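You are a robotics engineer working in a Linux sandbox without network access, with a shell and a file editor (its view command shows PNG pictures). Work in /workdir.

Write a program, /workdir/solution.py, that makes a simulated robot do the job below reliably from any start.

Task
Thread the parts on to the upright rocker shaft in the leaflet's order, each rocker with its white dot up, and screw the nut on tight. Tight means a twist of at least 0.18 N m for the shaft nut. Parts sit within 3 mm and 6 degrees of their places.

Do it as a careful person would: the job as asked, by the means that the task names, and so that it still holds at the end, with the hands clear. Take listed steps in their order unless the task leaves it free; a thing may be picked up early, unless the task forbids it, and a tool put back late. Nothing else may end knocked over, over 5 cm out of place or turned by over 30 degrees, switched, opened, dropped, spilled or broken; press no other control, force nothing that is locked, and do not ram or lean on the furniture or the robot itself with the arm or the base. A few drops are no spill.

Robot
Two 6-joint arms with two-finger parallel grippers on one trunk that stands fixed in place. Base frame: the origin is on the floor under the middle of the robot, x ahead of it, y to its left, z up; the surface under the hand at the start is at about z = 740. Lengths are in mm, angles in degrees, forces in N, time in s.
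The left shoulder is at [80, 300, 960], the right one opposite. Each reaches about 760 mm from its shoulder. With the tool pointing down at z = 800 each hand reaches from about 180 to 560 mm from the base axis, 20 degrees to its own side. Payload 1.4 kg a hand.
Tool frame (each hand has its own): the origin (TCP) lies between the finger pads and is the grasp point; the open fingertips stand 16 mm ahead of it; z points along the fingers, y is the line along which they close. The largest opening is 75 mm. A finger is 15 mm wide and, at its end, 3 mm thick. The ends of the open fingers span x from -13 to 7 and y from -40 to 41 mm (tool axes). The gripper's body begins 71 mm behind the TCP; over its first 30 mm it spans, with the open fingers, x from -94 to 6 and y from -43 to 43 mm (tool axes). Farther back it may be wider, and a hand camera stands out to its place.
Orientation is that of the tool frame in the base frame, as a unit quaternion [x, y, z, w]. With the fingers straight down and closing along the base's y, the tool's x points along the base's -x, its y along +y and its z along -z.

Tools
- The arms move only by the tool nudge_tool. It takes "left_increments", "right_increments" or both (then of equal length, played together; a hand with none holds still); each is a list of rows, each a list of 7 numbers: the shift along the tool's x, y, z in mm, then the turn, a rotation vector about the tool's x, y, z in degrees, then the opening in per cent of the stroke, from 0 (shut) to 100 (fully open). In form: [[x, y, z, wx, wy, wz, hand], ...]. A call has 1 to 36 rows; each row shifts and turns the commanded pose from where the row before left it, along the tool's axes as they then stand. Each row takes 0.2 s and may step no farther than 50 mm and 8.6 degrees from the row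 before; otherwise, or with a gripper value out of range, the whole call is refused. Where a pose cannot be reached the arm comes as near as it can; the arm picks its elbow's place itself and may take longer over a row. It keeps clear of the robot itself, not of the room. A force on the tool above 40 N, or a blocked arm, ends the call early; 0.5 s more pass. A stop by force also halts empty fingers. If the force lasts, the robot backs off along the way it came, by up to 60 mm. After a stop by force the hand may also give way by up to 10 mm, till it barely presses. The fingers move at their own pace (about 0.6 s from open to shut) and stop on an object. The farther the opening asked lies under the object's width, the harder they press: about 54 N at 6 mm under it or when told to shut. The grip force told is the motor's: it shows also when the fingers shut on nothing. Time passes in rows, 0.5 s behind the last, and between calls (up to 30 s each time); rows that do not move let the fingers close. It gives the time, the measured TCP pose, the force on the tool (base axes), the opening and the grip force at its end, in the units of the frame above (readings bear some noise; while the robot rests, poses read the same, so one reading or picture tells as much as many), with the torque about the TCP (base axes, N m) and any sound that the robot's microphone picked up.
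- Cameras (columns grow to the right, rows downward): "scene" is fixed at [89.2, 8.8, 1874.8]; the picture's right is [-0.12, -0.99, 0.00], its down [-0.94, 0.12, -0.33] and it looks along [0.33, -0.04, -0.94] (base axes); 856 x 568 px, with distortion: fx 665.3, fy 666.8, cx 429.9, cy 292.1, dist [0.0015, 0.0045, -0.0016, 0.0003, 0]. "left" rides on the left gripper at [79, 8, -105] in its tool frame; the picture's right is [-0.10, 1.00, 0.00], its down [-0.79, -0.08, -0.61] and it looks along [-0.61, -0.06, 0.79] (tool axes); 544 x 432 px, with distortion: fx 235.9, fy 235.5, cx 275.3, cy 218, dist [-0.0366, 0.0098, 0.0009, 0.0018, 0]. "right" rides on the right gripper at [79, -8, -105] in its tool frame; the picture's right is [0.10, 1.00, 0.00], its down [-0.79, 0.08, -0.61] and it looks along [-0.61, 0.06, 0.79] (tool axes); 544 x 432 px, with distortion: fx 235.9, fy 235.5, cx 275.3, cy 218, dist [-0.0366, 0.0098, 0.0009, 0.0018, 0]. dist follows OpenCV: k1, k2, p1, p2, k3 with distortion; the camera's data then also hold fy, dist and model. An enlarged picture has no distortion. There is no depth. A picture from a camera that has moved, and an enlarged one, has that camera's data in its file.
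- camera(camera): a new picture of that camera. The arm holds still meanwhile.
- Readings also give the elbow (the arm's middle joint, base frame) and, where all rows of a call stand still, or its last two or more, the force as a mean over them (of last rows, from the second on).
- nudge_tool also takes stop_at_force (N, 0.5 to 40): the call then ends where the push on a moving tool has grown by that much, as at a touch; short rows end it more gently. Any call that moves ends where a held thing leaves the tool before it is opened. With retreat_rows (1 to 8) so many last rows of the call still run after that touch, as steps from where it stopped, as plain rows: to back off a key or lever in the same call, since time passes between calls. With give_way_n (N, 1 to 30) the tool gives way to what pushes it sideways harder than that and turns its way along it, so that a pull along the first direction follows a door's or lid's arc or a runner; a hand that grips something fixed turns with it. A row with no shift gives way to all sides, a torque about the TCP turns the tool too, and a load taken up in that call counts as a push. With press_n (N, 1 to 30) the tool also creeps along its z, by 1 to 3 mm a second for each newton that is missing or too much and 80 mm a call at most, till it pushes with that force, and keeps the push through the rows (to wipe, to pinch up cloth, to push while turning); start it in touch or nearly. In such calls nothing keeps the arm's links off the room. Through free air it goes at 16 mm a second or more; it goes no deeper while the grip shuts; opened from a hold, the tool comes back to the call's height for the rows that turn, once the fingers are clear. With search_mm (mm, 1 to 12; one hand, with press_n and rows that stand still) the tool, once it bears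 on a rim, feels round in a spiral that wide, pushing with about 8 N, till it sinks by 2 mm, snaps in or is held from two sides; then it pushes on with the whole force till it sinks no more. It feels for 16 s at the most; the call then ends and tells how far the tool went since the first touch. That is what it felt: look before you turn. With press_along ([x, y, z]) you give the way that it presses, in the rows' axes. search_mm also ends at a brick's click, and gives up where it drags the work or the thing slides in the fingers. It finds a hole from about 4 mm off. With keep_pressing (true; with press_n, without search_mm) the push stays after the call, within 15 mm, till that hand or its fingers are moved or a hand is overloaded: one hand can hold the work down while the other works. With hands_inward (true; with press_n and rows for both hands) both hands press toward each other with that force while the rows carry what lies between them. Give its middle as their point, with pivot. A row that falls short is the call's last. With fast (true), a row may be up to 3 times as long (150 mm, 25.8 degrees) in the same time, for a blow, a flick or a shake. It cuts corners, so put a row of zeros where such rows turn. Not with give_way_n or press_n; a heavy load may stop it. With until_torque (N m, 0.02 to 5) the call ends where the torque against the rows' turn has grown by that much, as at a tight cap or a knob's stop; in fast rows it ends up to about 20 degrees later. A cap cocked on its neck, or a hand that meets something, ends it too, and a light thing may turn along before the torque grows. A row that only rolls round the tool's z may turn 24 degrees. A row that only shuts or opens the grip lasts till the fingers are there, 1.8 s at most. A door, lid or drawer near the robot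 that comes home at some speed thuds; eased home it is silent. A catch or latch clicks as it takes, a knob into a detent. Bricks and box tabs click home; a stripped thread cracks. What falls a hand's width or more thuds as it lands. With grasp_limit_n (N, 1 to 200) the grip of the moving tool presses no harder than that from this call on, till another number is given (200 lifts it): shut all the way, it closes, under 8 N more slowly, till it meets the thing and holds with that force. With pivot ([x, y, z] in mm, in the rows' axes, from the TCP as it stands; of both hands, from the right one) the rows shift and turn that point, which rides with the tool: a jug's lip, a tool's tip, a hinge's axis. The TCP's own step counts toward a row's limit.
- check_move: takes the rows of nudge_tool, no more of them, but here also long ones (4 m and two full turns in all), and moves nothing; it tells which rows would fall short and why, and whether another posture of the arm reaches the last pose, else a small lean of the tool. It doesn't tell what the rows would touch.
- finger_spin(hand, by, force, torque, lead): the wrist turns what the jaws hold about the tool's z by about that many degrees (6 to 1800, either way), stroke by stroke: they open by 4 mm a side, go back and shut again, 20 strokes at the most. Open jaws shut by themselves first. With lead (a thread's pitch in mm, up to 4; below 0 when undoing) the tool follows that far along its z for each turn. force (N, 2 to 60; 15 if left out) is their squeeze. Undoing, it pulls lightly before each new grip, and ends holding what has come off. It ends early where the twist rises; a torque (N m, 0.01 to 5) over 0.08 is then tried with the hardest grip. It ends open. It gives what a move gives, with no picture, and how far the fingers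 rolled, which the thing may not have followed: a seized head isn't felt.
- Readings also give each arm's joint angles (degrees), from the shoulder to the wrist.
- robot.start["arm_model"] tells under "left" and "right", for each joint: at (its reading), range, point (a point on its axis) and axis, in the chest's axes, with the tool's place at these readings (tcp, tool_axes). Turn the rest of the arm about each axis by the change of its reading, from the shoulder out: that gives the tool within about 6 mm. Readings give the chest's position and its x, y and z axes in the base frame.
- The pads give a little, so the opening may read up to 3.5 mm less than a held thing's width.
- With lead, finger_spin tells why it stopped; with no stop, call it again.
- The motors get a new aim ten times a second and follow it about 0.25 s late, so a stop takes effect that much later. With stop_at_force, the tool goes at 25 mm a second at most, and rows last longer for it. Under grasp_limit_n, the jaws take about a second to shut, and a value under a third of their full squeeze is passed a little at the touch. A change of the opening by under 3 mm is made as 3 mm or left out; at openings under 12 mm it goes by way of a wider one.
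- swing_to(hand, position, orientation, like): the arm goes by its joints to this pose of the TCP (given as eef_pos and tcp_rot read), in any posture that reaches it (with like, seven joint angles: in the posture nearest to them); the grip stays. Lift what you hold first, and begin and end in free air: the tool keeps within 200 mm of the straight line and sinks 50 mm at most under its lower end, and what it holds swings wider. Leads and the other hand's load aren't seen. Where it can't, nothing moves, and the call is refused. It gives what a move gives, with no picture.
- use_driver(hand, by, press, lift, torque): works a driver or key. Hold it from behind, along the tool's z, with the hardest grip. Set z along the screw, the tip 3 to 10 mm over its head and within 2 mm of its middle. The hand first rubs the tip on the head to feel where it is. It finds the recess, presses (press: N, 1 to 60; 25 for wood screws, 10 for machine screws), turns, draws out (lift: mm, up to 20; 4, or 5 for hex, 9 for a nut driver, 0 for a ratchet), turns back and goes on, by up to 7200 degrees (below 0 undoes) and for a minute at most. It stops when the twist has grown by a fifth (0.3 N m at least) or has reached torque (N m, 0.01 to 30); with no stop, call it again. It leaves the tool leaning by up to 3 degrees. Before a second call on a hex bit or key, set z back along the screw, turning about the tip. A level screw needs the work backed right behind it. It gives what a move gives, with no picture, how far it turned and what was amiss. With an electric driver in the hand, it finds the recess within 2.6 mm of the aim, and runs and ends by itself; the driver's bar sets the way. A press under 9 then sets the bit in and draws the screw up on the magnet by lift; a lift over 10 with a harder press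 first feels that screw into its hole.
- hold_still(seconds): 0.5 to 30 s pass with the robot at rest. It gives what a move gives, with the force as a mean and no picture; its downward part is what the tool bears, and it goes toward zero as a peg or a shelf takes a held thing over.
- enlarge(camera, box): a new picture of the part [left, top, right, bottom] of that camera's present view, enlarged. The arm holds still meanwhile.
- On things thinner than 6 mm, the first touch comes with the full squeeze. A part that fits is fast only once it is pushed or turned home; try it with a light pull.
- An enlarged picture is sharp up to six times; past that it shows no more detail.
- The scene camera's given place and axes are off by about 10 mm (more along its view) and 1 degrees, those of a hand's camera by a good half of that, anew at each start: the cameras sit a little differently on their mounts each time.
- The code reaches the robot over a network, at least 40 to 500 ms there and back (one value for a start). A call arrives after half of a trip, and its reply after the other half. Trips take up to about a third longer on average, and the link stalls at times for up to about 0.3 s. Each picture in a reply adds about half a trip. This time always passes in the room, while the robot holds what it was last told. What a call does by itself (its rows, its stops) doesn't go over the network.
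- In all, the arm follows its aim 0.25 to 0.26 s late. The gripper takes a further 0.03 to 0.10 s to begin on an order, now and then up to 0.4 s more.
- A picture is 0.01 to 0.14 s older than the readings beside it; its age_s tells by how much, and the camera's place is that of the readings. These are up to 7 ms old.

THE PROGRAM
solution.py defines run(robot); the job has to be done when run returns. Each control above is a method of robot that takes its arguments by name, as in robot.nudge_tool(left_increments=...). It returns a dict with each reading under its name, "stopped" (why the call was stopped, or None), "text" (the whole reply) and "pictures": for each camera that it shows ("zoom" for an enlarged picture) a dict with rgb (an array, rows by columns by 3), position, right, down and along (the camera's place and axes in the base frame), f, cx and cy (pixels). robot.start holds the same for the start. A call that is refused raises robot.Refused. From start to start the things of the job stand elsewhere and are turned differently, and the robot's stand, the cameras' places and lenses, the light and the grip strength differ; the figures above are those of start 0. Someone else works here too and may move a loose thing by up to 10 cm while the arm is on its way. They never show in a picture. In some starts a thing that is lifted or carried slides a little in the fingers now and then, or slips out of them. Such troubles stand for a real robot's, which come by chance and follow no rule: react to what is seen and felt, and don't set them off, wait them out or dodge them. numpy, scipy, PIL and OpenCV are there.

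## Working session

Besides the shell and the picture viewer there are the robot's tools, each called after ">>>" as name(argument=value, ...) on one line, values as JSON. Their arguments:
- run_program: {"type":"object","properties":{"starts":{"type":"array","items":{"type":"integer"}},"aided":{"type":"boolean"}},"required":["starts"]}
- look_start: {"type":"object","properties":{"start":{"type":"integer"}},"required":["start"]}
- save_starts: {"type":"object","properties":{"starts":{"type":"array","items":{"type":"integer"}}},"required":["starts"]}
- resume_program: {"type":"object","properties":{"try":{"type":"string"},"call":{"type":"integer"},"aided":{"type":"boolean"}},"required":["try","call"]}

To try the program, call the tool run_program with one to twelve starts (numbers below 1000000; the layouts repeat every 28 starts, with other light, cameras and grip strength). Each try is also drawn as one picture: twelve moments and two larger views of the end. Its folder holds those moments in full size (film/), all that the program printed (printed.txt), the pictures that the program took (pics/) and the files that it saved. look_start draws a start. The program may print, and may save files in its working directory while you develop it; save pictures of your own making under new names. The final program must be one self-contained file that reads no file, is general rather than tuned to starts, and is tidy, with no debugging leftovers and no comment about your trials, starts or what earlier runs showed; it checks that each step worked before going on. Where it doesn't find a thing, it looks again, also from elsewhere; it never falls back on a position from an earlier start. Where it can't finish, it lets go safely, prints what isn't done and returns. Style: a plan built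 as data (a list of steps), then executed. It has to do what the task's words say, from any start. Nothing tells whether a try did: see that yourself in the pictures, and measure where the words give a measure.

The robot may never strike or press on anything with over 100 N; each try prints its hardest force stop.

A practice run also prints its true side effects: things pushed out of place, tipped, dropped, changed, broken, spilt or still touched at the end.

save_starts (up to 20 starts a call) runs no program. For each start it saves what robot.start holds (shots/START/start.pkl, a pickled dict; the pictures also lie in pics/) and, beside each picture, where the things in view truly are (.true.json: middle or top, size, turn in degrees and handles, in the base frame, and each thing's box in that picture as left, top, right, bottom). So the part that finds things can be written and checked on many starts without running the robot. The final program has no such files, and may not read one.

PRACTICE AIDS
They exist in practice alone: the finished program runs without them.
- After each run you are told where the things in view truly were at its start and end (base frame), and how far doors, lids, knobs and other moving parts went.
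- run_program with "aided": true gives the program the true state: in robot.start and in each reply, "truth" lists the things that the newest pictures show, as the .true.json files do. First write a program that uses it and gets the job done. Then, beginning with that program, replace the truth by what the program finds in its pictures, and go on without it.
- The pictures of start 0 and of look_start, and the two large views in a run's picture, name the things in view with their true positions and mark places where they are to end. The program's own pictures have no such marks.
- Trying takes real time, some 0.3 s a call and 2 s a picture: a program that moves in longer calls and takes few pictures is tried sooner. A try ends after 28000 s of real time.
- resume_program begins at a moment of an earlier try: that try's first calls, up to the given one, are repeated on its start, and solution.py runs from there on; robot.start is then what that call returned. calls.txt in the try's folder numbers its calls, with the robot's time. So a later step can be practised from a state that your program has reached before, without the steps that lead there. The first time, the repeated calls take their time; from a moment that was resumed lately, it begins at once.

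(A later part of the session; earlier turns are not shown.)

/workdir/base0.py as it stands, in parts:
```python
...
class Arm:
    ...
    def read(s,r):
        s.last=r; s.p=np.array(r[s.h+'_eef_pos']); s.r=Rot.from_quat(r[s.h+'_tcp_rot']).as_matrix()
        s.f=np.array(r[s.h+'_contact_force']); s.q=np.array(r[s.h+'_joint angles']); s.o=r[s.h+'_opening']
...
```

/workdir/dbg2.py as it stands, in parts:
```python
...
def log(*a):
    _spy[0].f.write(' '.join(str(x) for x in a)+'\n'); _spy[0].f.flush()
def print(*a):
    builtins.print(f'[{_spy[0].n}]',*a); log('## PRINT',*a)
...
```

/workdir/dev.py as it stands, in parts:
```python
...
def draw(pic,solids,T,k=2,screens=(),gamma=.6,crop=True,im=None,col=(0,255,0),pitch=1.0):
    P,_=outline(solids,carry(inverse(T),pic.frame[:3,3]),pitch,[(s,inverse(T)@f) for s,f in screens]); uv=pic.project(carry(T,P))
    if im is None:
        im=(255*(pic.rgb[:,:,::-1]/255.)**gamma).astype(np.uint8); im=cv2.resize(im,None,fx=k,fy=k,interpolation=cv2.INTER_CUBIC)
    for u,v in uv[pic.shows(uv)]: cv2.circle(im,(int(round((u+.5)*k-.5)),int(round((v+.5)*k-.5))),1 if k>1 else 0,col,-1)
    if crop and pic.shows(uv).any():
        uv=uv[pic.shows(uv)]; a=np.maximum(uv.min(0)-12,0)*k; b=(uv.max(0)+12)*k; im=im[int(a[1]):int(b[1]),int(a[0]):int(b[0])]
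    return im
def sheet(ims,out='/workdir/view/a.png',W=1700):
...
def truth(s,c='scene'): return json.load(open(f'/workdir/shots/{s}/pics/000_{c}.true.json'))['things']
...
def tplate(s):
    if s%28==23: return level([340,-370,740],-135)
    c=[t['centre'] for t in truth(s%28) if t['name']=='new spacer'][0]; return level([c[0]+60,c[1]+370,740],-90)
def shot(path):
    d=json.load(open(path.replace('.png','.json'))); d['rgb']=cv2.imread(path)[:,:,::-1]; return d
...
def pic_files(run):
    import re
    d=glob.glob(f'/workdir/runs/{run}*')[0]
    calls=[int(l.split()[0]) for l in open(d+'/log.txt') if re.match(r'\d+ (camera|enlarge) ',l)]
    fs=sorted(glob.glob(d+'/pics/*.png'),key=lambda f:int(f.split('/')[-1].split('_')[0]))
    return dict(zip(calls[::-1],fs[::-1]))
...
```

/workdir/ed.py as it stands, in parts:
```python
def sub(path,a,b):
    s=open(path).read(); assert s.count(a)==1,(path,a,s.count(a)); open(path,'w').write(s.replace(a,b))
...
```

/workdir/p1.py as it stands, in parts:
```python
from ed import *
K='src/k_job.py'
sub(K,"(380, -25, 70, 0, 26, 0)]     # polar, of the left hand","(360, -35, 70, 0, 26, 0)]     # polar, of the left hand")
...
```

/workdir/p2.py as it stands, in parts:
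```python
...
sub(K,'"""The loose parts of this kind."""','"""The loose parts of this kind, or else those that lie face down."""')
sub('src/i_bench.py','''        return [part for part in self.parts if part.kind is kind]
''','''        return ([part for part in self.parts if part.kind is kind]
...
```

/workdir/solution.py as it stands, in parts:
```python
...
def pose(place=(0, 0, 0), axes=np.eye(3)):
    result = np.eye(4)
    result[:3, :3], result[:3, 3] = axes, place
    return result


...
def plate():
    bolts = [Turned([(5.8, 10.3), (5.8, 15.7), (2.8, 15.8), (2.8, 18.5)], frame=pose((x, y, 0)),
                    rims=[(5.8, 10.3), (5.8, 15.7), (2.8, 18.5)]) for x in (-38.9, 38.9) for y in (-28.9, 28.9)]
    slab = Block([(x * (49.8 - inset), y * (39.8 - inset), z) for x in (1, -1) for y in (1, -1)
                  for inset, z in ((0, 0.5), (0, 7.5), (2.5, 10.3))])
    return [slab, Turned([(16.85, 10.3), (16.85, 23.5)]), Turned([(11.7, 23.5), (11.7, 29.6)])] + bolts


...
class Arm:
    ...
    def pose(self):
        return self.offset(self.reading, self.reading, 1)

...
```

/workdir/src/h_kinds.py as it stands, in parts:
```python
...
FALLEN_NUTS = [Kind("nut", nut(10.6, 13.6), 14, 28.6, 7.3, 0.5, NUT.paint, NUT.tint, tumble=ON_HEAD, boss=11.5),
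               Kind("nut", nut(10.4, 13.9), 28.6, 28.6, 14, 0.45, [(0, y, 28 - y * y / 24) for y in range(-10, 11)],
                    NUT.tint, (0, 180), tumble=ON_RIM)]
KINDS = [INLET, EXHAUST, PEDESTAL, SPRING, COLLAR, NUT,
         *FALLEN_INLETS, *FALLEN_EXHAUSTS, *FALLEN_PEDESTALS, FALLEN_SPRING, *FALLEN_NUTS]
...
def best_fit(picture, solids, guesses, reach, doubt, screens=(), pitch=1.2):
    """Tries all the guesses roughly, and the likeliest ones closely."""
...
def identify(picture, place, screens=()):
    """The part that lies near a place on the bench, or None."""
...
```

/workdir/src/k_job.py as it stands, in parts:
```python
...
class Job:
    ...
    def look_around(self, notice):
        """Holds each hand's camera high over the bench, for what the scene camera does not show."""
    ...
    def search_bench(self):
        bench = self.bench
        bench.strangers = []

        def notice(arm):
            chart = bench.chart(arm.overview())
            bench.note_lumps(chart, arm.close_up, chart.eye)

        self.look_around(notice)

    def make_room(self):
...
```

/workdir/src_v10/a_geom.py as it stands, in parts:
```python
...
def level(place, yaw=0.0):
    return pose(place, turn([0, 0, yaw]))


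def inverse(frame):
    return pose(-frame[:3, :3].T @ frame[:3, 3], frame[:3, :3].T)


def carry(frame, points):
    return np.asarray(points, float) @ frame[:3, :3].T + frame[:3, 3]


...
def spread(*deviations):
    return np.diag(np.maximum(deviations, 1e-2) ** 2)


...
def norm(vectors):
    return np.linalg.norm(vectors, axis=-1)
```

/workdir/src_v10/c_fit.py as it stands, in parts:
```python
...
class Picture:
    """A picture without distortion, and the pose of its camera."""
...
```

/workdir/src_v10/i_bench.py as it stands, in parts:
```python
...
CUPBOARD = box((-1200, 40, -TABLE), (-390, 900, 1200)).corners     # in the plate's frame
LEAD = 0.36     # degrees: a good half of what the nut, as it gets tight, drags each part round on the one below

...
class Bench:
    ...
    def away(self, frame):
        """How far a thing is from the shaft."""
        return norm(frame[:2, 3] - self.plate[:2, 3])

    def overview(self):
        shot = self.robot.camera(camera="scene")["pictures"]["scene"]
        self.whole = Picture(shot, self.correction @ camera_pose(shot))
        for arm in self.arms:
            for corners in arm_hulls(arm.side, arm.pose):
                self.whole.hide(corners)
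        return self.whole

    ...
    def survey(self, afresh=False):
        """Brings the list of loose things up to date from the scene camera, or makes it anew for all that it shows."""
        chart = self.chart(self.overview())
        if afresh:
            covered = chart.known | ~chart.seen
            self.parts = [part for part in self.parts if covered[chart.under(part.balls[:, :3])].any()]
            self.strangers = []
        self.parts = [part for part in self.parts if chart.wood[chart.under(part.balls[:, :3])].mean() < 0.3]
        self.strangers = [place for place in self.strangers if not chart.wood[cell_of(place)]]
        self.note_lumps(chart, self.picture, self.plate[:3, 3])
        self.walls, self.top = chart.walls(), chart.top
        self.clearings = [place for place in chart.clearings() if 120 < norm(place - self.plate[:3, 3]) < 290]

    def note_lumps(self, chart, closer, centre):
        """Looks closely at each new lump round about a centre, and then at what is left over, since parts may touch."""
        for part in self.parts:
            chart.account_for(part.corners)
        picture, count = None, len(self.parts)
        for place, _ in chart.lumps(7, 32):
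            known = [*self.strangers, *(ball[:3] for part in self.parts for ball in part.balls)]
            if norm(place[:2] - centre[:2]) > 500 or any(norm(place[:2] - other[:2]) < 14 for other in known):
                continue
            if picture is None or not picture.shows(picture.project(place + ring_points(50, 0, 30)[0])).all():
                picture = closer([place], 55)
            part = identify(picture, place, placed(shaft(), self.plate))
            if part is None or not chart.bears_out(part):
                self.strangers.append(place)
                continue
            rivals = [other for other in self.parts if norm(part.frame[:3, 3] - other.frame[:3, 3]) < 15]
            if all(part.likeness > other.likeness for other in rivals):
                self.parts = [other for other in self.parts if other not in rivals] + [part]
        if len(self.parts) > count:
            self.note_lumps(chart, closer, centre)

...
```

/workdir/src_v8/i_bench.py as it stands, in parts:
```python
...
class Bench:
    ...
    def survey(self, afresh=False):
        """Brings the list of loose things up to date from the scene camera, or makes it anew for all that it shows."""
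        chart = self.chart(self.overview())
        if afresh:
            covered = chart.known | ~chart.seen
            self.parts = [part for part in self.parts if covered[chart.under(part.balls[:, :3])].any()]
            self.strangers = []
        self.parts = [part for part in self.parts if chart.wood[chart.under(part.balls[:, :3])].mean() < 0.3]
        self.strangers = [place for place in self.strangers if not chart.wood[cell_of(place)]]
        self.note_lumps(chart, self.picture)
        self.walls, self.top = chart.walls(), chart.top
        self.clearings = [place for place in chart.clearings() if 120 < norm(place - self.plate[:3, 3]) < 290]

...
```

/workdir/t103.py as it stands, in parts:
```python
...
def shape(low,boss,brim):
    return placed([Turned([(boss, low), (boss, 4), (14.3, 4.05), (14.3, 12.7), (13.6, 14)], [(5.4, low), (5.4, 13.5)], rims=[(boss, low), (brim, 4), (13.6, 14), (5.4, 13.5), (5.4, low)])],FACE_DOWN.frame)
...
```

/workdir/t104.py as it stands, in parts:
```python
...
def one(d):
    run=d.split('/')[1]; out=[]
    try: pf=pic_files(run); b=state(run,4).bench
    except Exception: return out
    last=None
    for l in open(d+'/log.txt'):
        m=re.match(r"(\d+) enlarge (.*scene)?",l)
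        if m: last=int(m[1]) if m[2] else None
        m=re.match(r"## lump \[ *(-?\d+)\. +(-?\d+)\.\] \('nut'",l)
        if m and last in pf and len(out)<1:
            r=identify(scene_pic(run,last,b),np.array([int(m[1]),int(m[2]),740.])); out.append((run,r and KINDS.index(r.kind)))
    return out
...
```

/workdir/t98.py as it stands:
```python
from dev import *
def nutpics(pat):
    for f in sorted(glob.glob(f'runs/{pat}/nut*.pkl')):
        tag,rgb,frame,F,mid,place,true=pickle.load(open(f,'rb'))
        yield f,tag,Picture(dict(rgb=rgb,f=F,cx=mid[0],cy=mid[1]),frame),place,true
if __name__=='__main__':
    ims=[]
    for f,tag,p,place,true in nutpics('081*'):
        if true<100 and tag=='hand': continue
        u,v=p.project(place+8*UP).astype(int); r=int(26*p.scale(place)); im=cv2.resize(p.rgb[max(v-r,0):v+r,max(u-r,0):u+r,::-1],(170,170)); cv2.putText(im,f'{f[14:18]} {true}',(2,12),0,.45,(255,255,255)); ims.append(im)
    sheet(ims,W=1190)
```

```bash
cd /workdir && r=runs/084_start1005; sed -n 1160,1197p $r/log.txt | grep -v "rows\|miss" | cut -c1-150; cat > t106.py <<'E'
from dev import *
import re
run='084_start1005'; pf=pic_files(run); ims=[]
last=None
for l in open(f'runs/{run}/log.txt'):
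    m=re.match(r"(\d+) enlarge",l)
    if m: last=int(m[1])
    if '572. -634' in l: ims.append(cv2.imread(pf[last])); print(last)
ims.append(cv2.imread(glob.glob(f'runs/{run}/d226*')[0]))
from t98 import nutpics
for f,tag,p,place,true in nutpics('084_start10*'):
    if true==90:
        fit=best_fit(p,FALLEN_NUTS[1].solids,[level(place,y) for y in range(0,360,10)],25,spread(20,20,0,0,0,20)); ims.append(draw(p,FALLEN_NUTS[1].solids,fit.frame,1,crop=False))
sheet([cv2.resize(i,None,fx=420/i.shape[0],fy=420/i.shape[0]) for i in ims],W=1300)
E
python3 t106.py; cat src/g_chart.py
```

```text
566 camera {'camera': 'left'}
568 camera {'camera': 'left'}
570 camera {'camera': 'left'}
575 camera {'camera': 'right'}
576 enlarge {'camera': 'right', 'box': [65, 142, 201, 250]}
## lump [ 572. -634.] ('nut FALLEN16', array([ 587., -629.]), 53, 0)
577 enlarge {'camera': 'right', 'box': [106, 47, 242, 155]}
## lump [ 362. -476.] None
578 enlarge {'camera': 'right', 'box': [167, 127, 303, 235]}
## lump [ 520. -402.] None
579 enlarge {'camera': 'right', 'box': [122, 99, 258, 207]}
# fit d224 propped_up q0.33 d [ 4.6 -0.4  5.2  0.3  8.9 -4.7] 
# fit d225 propped_up q0.29 d [-2.1  0.9 -7.6  1.1  6.1 -3.6] 
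## lump [ 454. -476.] None
580 enlarge {'camera': 'right', 'box': [206, 122, 342, 230]}
## lump [ 504. -322.] None
582 camera {'camera': 'right'}
584 camera {'camera': 'right'}
## choice push nut [ 587. -629.] 53 right (285, 40, 0) m0.0 [-11.  89.  28.] cpu4.2
576


# ---------------------------------------------------------------- the bench from above

CELL = 2.0
CELLS = np.stack(np.broadcast_arrays(*np.mgrid[60:960:CELL, -900:560:CELL], TABLE + 8), -1)


def cell_of(points):
    cells = np.round((np.asarray(points)[..., :2] - CELLS[0, 0, :2]) / CELL).astype(int)
    return tuple(np.moveaxis(np.clip(cells, 0, np.array(CELLS.shape[:2]) - 1), -1, 0))


def tones(rgb):
    """Redness, yellowness and brightness, on scales where wood varies by less than one."""
    red, green, blue = np.moveaxis(np.log(rgb.astype(np.float32) + 10), -1, 0)
    return np.stack([(red - green) / 0.095, (green - blue) / 0.13, (red + green + blue) / 1.5], -1)


def largest(mask):
    labels, _ = ndimage.label(mask)
    return labels == np.bincount(labels[mask], minlength=2).argmax()


def depth(mask):
    return ndimage.distance_transform_edt(mask) * CELL


def filled(cells):
    """A mask of the convex hull of some cells."""
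    hull = cv2.convexHull(np.stack(cells[::-1], -1).astype(np.int32))
    return cv2.fillConvexPoly(np.zeros(CELLS.shape[:2], np.uint8), hull, 1) > 0


def thinned(points, gap):
    kept = []
    while len(points):
        kept.append(points[0])
        points = points[norm(points - points[0]) > gap]
    return np.array(kept).reshape(-1, 3)


class Chart:
    """Where a picture shows bare wood, and where something lies on it."""

    def __init__(self, picture):
        pixels = picture.project(CELLS)
        self.seen = picture.shows(pixels)
        colour = tones(sample(cv2.GaussianBlur(picture.rgb, (0, 0), 0.5), pixels))
        middle = self.seen & (norm((CELLS[..., :2] - [450, -150]) / [200, 350]) < 1)
        warm = colour[middle & (colour[..., 1] > np.percentile(colour[middle][:, 1], 50))]
        wood = largest(self.seen & (norm((colour - np.median(warm, 0)) * [1, 1, 0.7]) < 1.3))
        for _ in range(3):
            weight = cv2.GaussianBlur(wood.astype(np.float32), (0, 0), 10)
            usual = cv2.GaussianBlur(colour * wood[..., None], (0, 0), 10) / (weight[..., None] + 1e-6)
            wood = self.seen & (weight > 0.02) & (norm(colour - usual) < 1)
            wood &= largest(ndimage.binary_dilation(wood, iterations=5))
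        labels, _ = ndimage.label(ndimage.binary_opening(wood, iterations=2))
        self.wood = (labels > 0) & (np.bincount(labels.ravel())[labels] * CELL ** 2 > 450)
        self.top = depth(filled(np.nonzero(self.wood)))     # how far each cell is from the edge
        self.known = np.zeros_like(self.wood)
        self.eye = picture.frame[:3, 3]

    def under(self, points):
        """The cells that these points hide."""
        sight = points - self.eye
        return cell_of(self.eye + sight * (CELLS[0, 0, 2] - self.eye[2]) / np.minimum(sight[..., 2:], -1))

    def account_for(self, corners):
        """Leaves what lies behind the convex hull of these corners out of the lumps and walls."""
        self.known |= filled(self.under(corners))

    def lumps(self, least, most):
        """(place, half width) of the things on the wood whose half width lies in this range; lines don't count."""
        girths = cv2.GaussianBlur(depth(~(self.wood | self.known)), (0, 0), 1)
        peaks = (girths == ndimage.maximum_filter(girths, 11)) & self.seen & (girths >= least) & (girths <= most)
        found = []
        for place, girth in sorted(zip(CELLS[peaks] - 8 * UP, girths[peaks]), key=lambda lump: -lump[1]):
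            ring = girths[cell_of(place + ring_points(16 + girth, 0, (16 + girth) * np.pi / 18.1)[0])]
            if np.minimum(ring[:18], ring[18:]).max() < girth - 1.8 and all(norm(place - p) > 15 for p, _ in found):
                found.append((place, girth))
        return found

    def bears_out(self, part):
        """Whether something shows where this part is thought to lie, with wood round it."""
        around = cell_of(part.frame[:3, 3] + ring_points(55, 0, 10)[0])
        return (self.seen & ~self.wood)[self.under(part.balls[:, :3])].mean() > 0.5 and self.wood[around].mean() > 0.25

    def walls(self):
        """Places along the borders of the large things that stand on the bench."""
        inward = depth(depth(~(self.wood | self.known)) < 24)
        return thinned(CELLS[self.seen & (self.top > 25) & (inward > 13) & (inward < 16)], 20) - 8 * UP

    def clearings(self):
        """Places with bare wood all round, the widest first."""
        width = depth(self.wood)
        wide = width > 46
        return thinned(CELLS[wide][np.argsort(-width[wide])], 55) - 8 * UP
```

View /workdir/view/a.png

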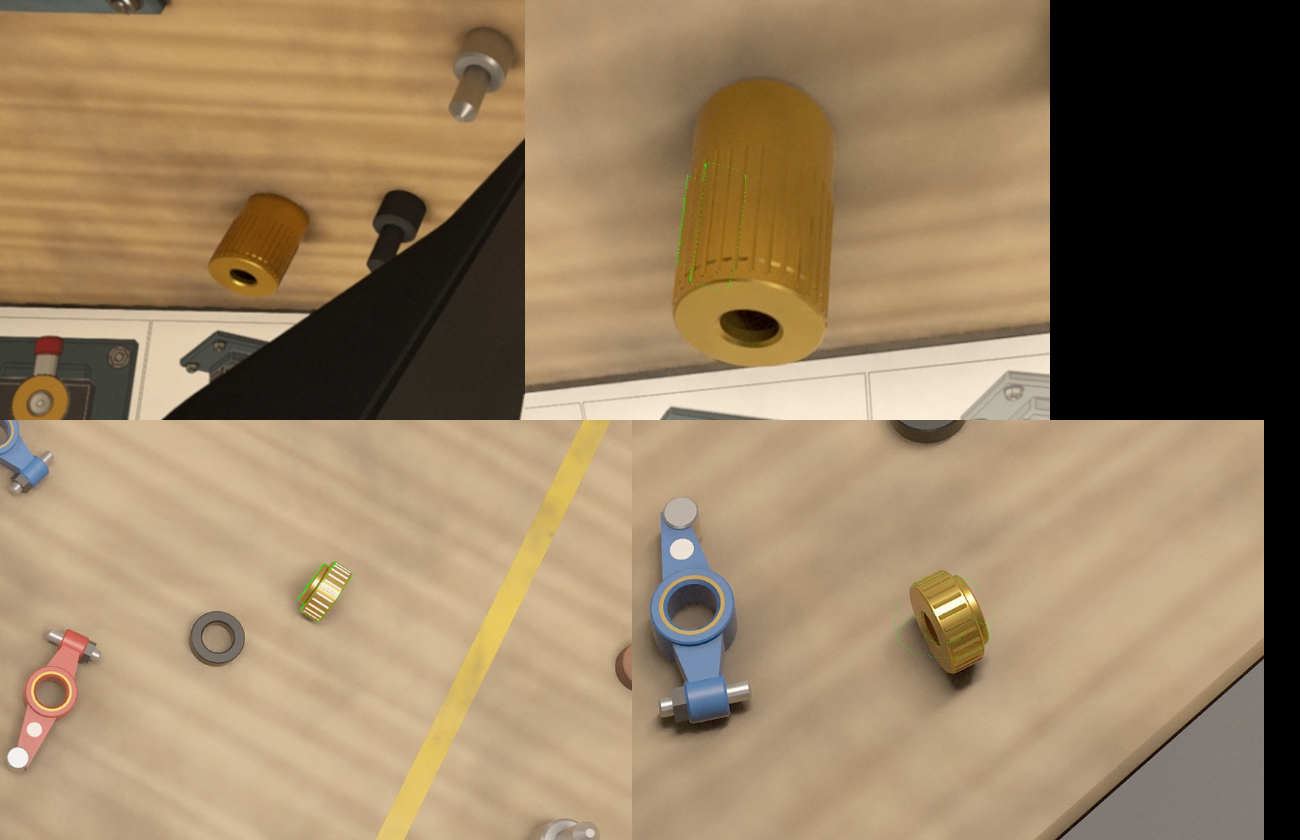

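```bash
cd /workdir && cat > t107.py <<'E'
from dev import *
from collections import defaultdict
D=defaultdict(list)
for s in range(28):
    P=inverse(tplate(s))
    for c in ('scene','left','right'):
        try: T=truth(s,c)
        except Exception: continue
        for t in T:
            if 'centre' in t: D[t['name']].append(carry(P,np.array(t['centre']))[:2])
for k,v in D.items():
    v=np.array(v); d=norm(v); print(f'{k:30s}',len(v),v.min(0).round(),v.max(0).round(),d.min().round(),d.max().round())
E
python3 t107.py
```

```text
inlet rocker                   252 [-276. -166.] [208. 234.] 50.0 306.0
shaft pedestal                 252 [-250. -163.] [309. 250.] 72.0 326.0
exhaust rocker                 252 [-208. -145.] [335. 220.] 81.0 352.0
spacer spring                  168 [-288. -177.] [253. 215.] 96.0 351.0
end collar                     84 [-241. -165.] [325. 212.] 83.0 326.0
shaft nut                      84 [-138. -176.] [362. 197.] 91.0 378.0
new spacer                     81 [370. -60.] [370. -60.] 375.0 375.0
new nozzle                     84 [309.  30.] [370.  33.] 311.0 371.0
right spares cupboard door     6 [-648.   74.] [-648.   74.] 652.0 652.0
sooty nozzle                   12 [389. 140.] [450. 143.] 414.0 471.0
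rusty spacer                   69 [308. 130.] [370. 133.] 336.0 392.0
```

```bash
cd /workdir && cat > t108.py <<'E'
import glob,re
from collections import Counter
n=0; seen=set()
for d in sorted(glob.glob('runs/06[7-9]*')+glob.glob('runs/0[78]*')):
    try: L=open(d+'/log.txt').read()
    except Exception: continue
    s=d.split('start')[1]
    if '## STEP 2' not in L or s in seen: continue
    seen.add(s); n+=1
    first=L.split('## STEP 2')[0]
    lum=re.findall(r"## lump (\[.*?\]) (.*)",first)
    ph=[(a,b[:50]) for a,b in lum if 'FALLEN' in b]
    up=sum(1 for a,b in lum if b.startswith('(') and 'FALLEN' not in b)
    if ph or up!=13: print(d[5:],up,ph)
print(n)
E
python3 t108.py
```

```text
067_start205 12 []
067_start236 7 []
067_start386 12 []
067_start388 14 []
067_start393 11 [('[358. 112.]', "('spring FALLEN14', array([368., 158.]), 0, 0)"), ('[358. 112.]', "('spring FALLEN14', array([368., 157.]), 0, 0)")]
068_start505 14 []
073_start518 16 []
077_start1017 13 [('[ 530. -556.]', "('pedestal FALLEN12', array([ 552., -584.]), -146,"), ('[ 422. -474.]', "('pedestal FALLEN13', array([ 435., -493.]), -58, ")]
39
```

```bash
cd /workdir && cat > t109.py <<'E'
from dev import *
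import re
for run in ['084_start1005','084_start1017','082_start1017']:
    pf=pic_files(run); last=None
    for l in open(f'runs/{run}/log.txt'):
        m=re.match(r"(\d+) enlarge (.*scene)?",l)
        if m: last=None if m[2] else int(m[1])
        m=re.match(r"## lump \[ *(-?\d+)\. +(-?\d+)\.\] \('nut F",l)
        if m and last:
            p=Picture(shot(pf[last])); r=identify(p,np.array([int(m[1]),int(m[2]),740.])); print(run,l.strip()[:70],r and (KINDS.index(r.kind),round(r.likeness+r.kind.least,2)))
E
python3 t109.py; grep -n "def close_up" -B12 -A8 src/f_arm.py
```

```text
084_start1005 ## lump [ 572. -634.] ('nut FALLEN16', array([ 587., -629.]), 53, 0) (14, np.float64(0.71))
084_start1017 ## lump [266.  56.] ('nut FALLEN16', array([266.,  59.]), 75, 0) (16, np.float64(0.74))
082_start1017 ## lump [264.  52.] ('nut FALLEN16', array([263.,  58.]), 80, 0) (16, np.float64(0.79))
242-    def hand_solids(self):
243-        return placed(fingers(round(self.opening)) + [PALM], self.pose)
244-
245-    def without_hand(self, picture):
246-        for hull, frame in self.hand_solids():
247-            picture.hide(carry(frame, hull.corners))
248-        return picture
249-
250-    def overview(self):
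251-        shot = self.robot.camera(camera=self.name)["pictures"][self.name]
252-        return self.without_hand(Picture(shot, self.pose @ self.mount))
253-
254:    def close_up(self, points, margin):
255-        return self.without_hand(self.picture(points, margin))
256-
257-    def view(self, corners, doubt):
258-        """A close-up of where a thing with these corners may be."""
259-        doubt = doubt + self.doubt_at(np.mean(corners, 0))
260-        return self.close_up(corners, 8 + 2 * np.sqrt(np.trace(doubt[:3, :3])))
261-
262-    def find(self, picture, solids, expected, doubt, least, screens=(), tries=24):
```

```bash
cd /workdir && python3 - <<'E'
from ed import sub
p='src/i_bench.py'
sub(p,"self.note_lumps(chart, self.picture, self.plate[:3, 3])","self.note_lumps(chart, self.picture)")
sub(p,'''    def note_lumps(self, chart, closer, centre):
        """Looks closely at each new lump round about a centre, and then at what is left over, since parts may touch."""
''','''    def note_lumps(self, chart, closer, sight=np.inf):
        """Looks closely at each new lump round about the shaft, and then at what is left, since parts may touch."""
''')
sub(p,'''            if norm(place[:2] - centre[:2]) > 500 or any(norm(place[:2] - other[:2]) < 14 for other in known):
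                continue
''','''            far = self.away(pose(place)) > WORKPLACE or norm(place[:2] - chart.eye[:2]) > sight
            if far or any(norm(place[:2] - other[:2]) < 14 for other in known):
                continue
''')
sub(p,"self.note_lumps(chart, closer, centre)","self.note_lumps(chart, closer, sight)")
sub(p,"LEAD = 0.36 ","WORKPLACE = 500     # how far from the shaft a part may lie\nLEAD = 0.36 ")
sub('src/k_job.py','''        def notice(arm):
            chart = bench.chart(arm.overview())
            bench.note_lumps(chart, arm.close_up, chart.eye)

        self.look_around(notice)
''','''        self.look_around(lambda arm: bench.note_lumps(bench.chart(arm.overview()), arm.close_up, sight=500))
''')
sub('src/k_job.py','''        bench.strangers = []

        self.look_around''','''        bench.strangers = []
        self.look_around''')
E
grep -n "note_lumps" dbg.py dbg2.py; awk 'length>120{print FILENAME": "FNR}' src/*.py; ./build.sh; python3 -m pyflakes solution.py 2>&1 | head; rm -rf src_v11; cp -r src src_v11; sed -n 1,40p solution.py; wc -l solution.py
```

```text
python3.13: No module named pyflakes
"""Threads the parts on to the rocker shaft in the leaflet's order and screws the nut on tight.

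The scene camera finds the plate and the parts by fitting their shapes to its pictures; each hand's camera then guides
the hand and measures how a part sits in it. PLAN, at the end, lists the steps with their checks.
Lengths are in mm and angles in degrees; poses are 4 x 4 matrices in the base frame.
"""

import functools
import itertools
from collections import namedtuple

import cv2
import numpy as np
from scipy import ndimage
from scipy.spatial import ConvexHull, cKDTree
from scipy.spatial.transform import Rotation

UP = np.array([0.0, 0.0, 1.0])


# ---------------------------------------------------------------- poses

def turn(vector):
    """Rotation matrix of a rotation vector in degrees."""
    return cv2.Rodrigues(np.radians(np.asarray(vector, float)))[0]


def turn_vector(matrix):
    return Rotation.from_matrix(matrix[:3, :3]).as_rotvec(degrees=True)


def pose(place=(0, 0, 0), axes=np.eye(3)):
    result = np.eye(4)
    result[:3, :3], result[:3, 3] = axes, place
    return result


def level(place, yaw=0.0):
    return pose(place, turn([0, 0, yaw]))

2176 solution.py
```

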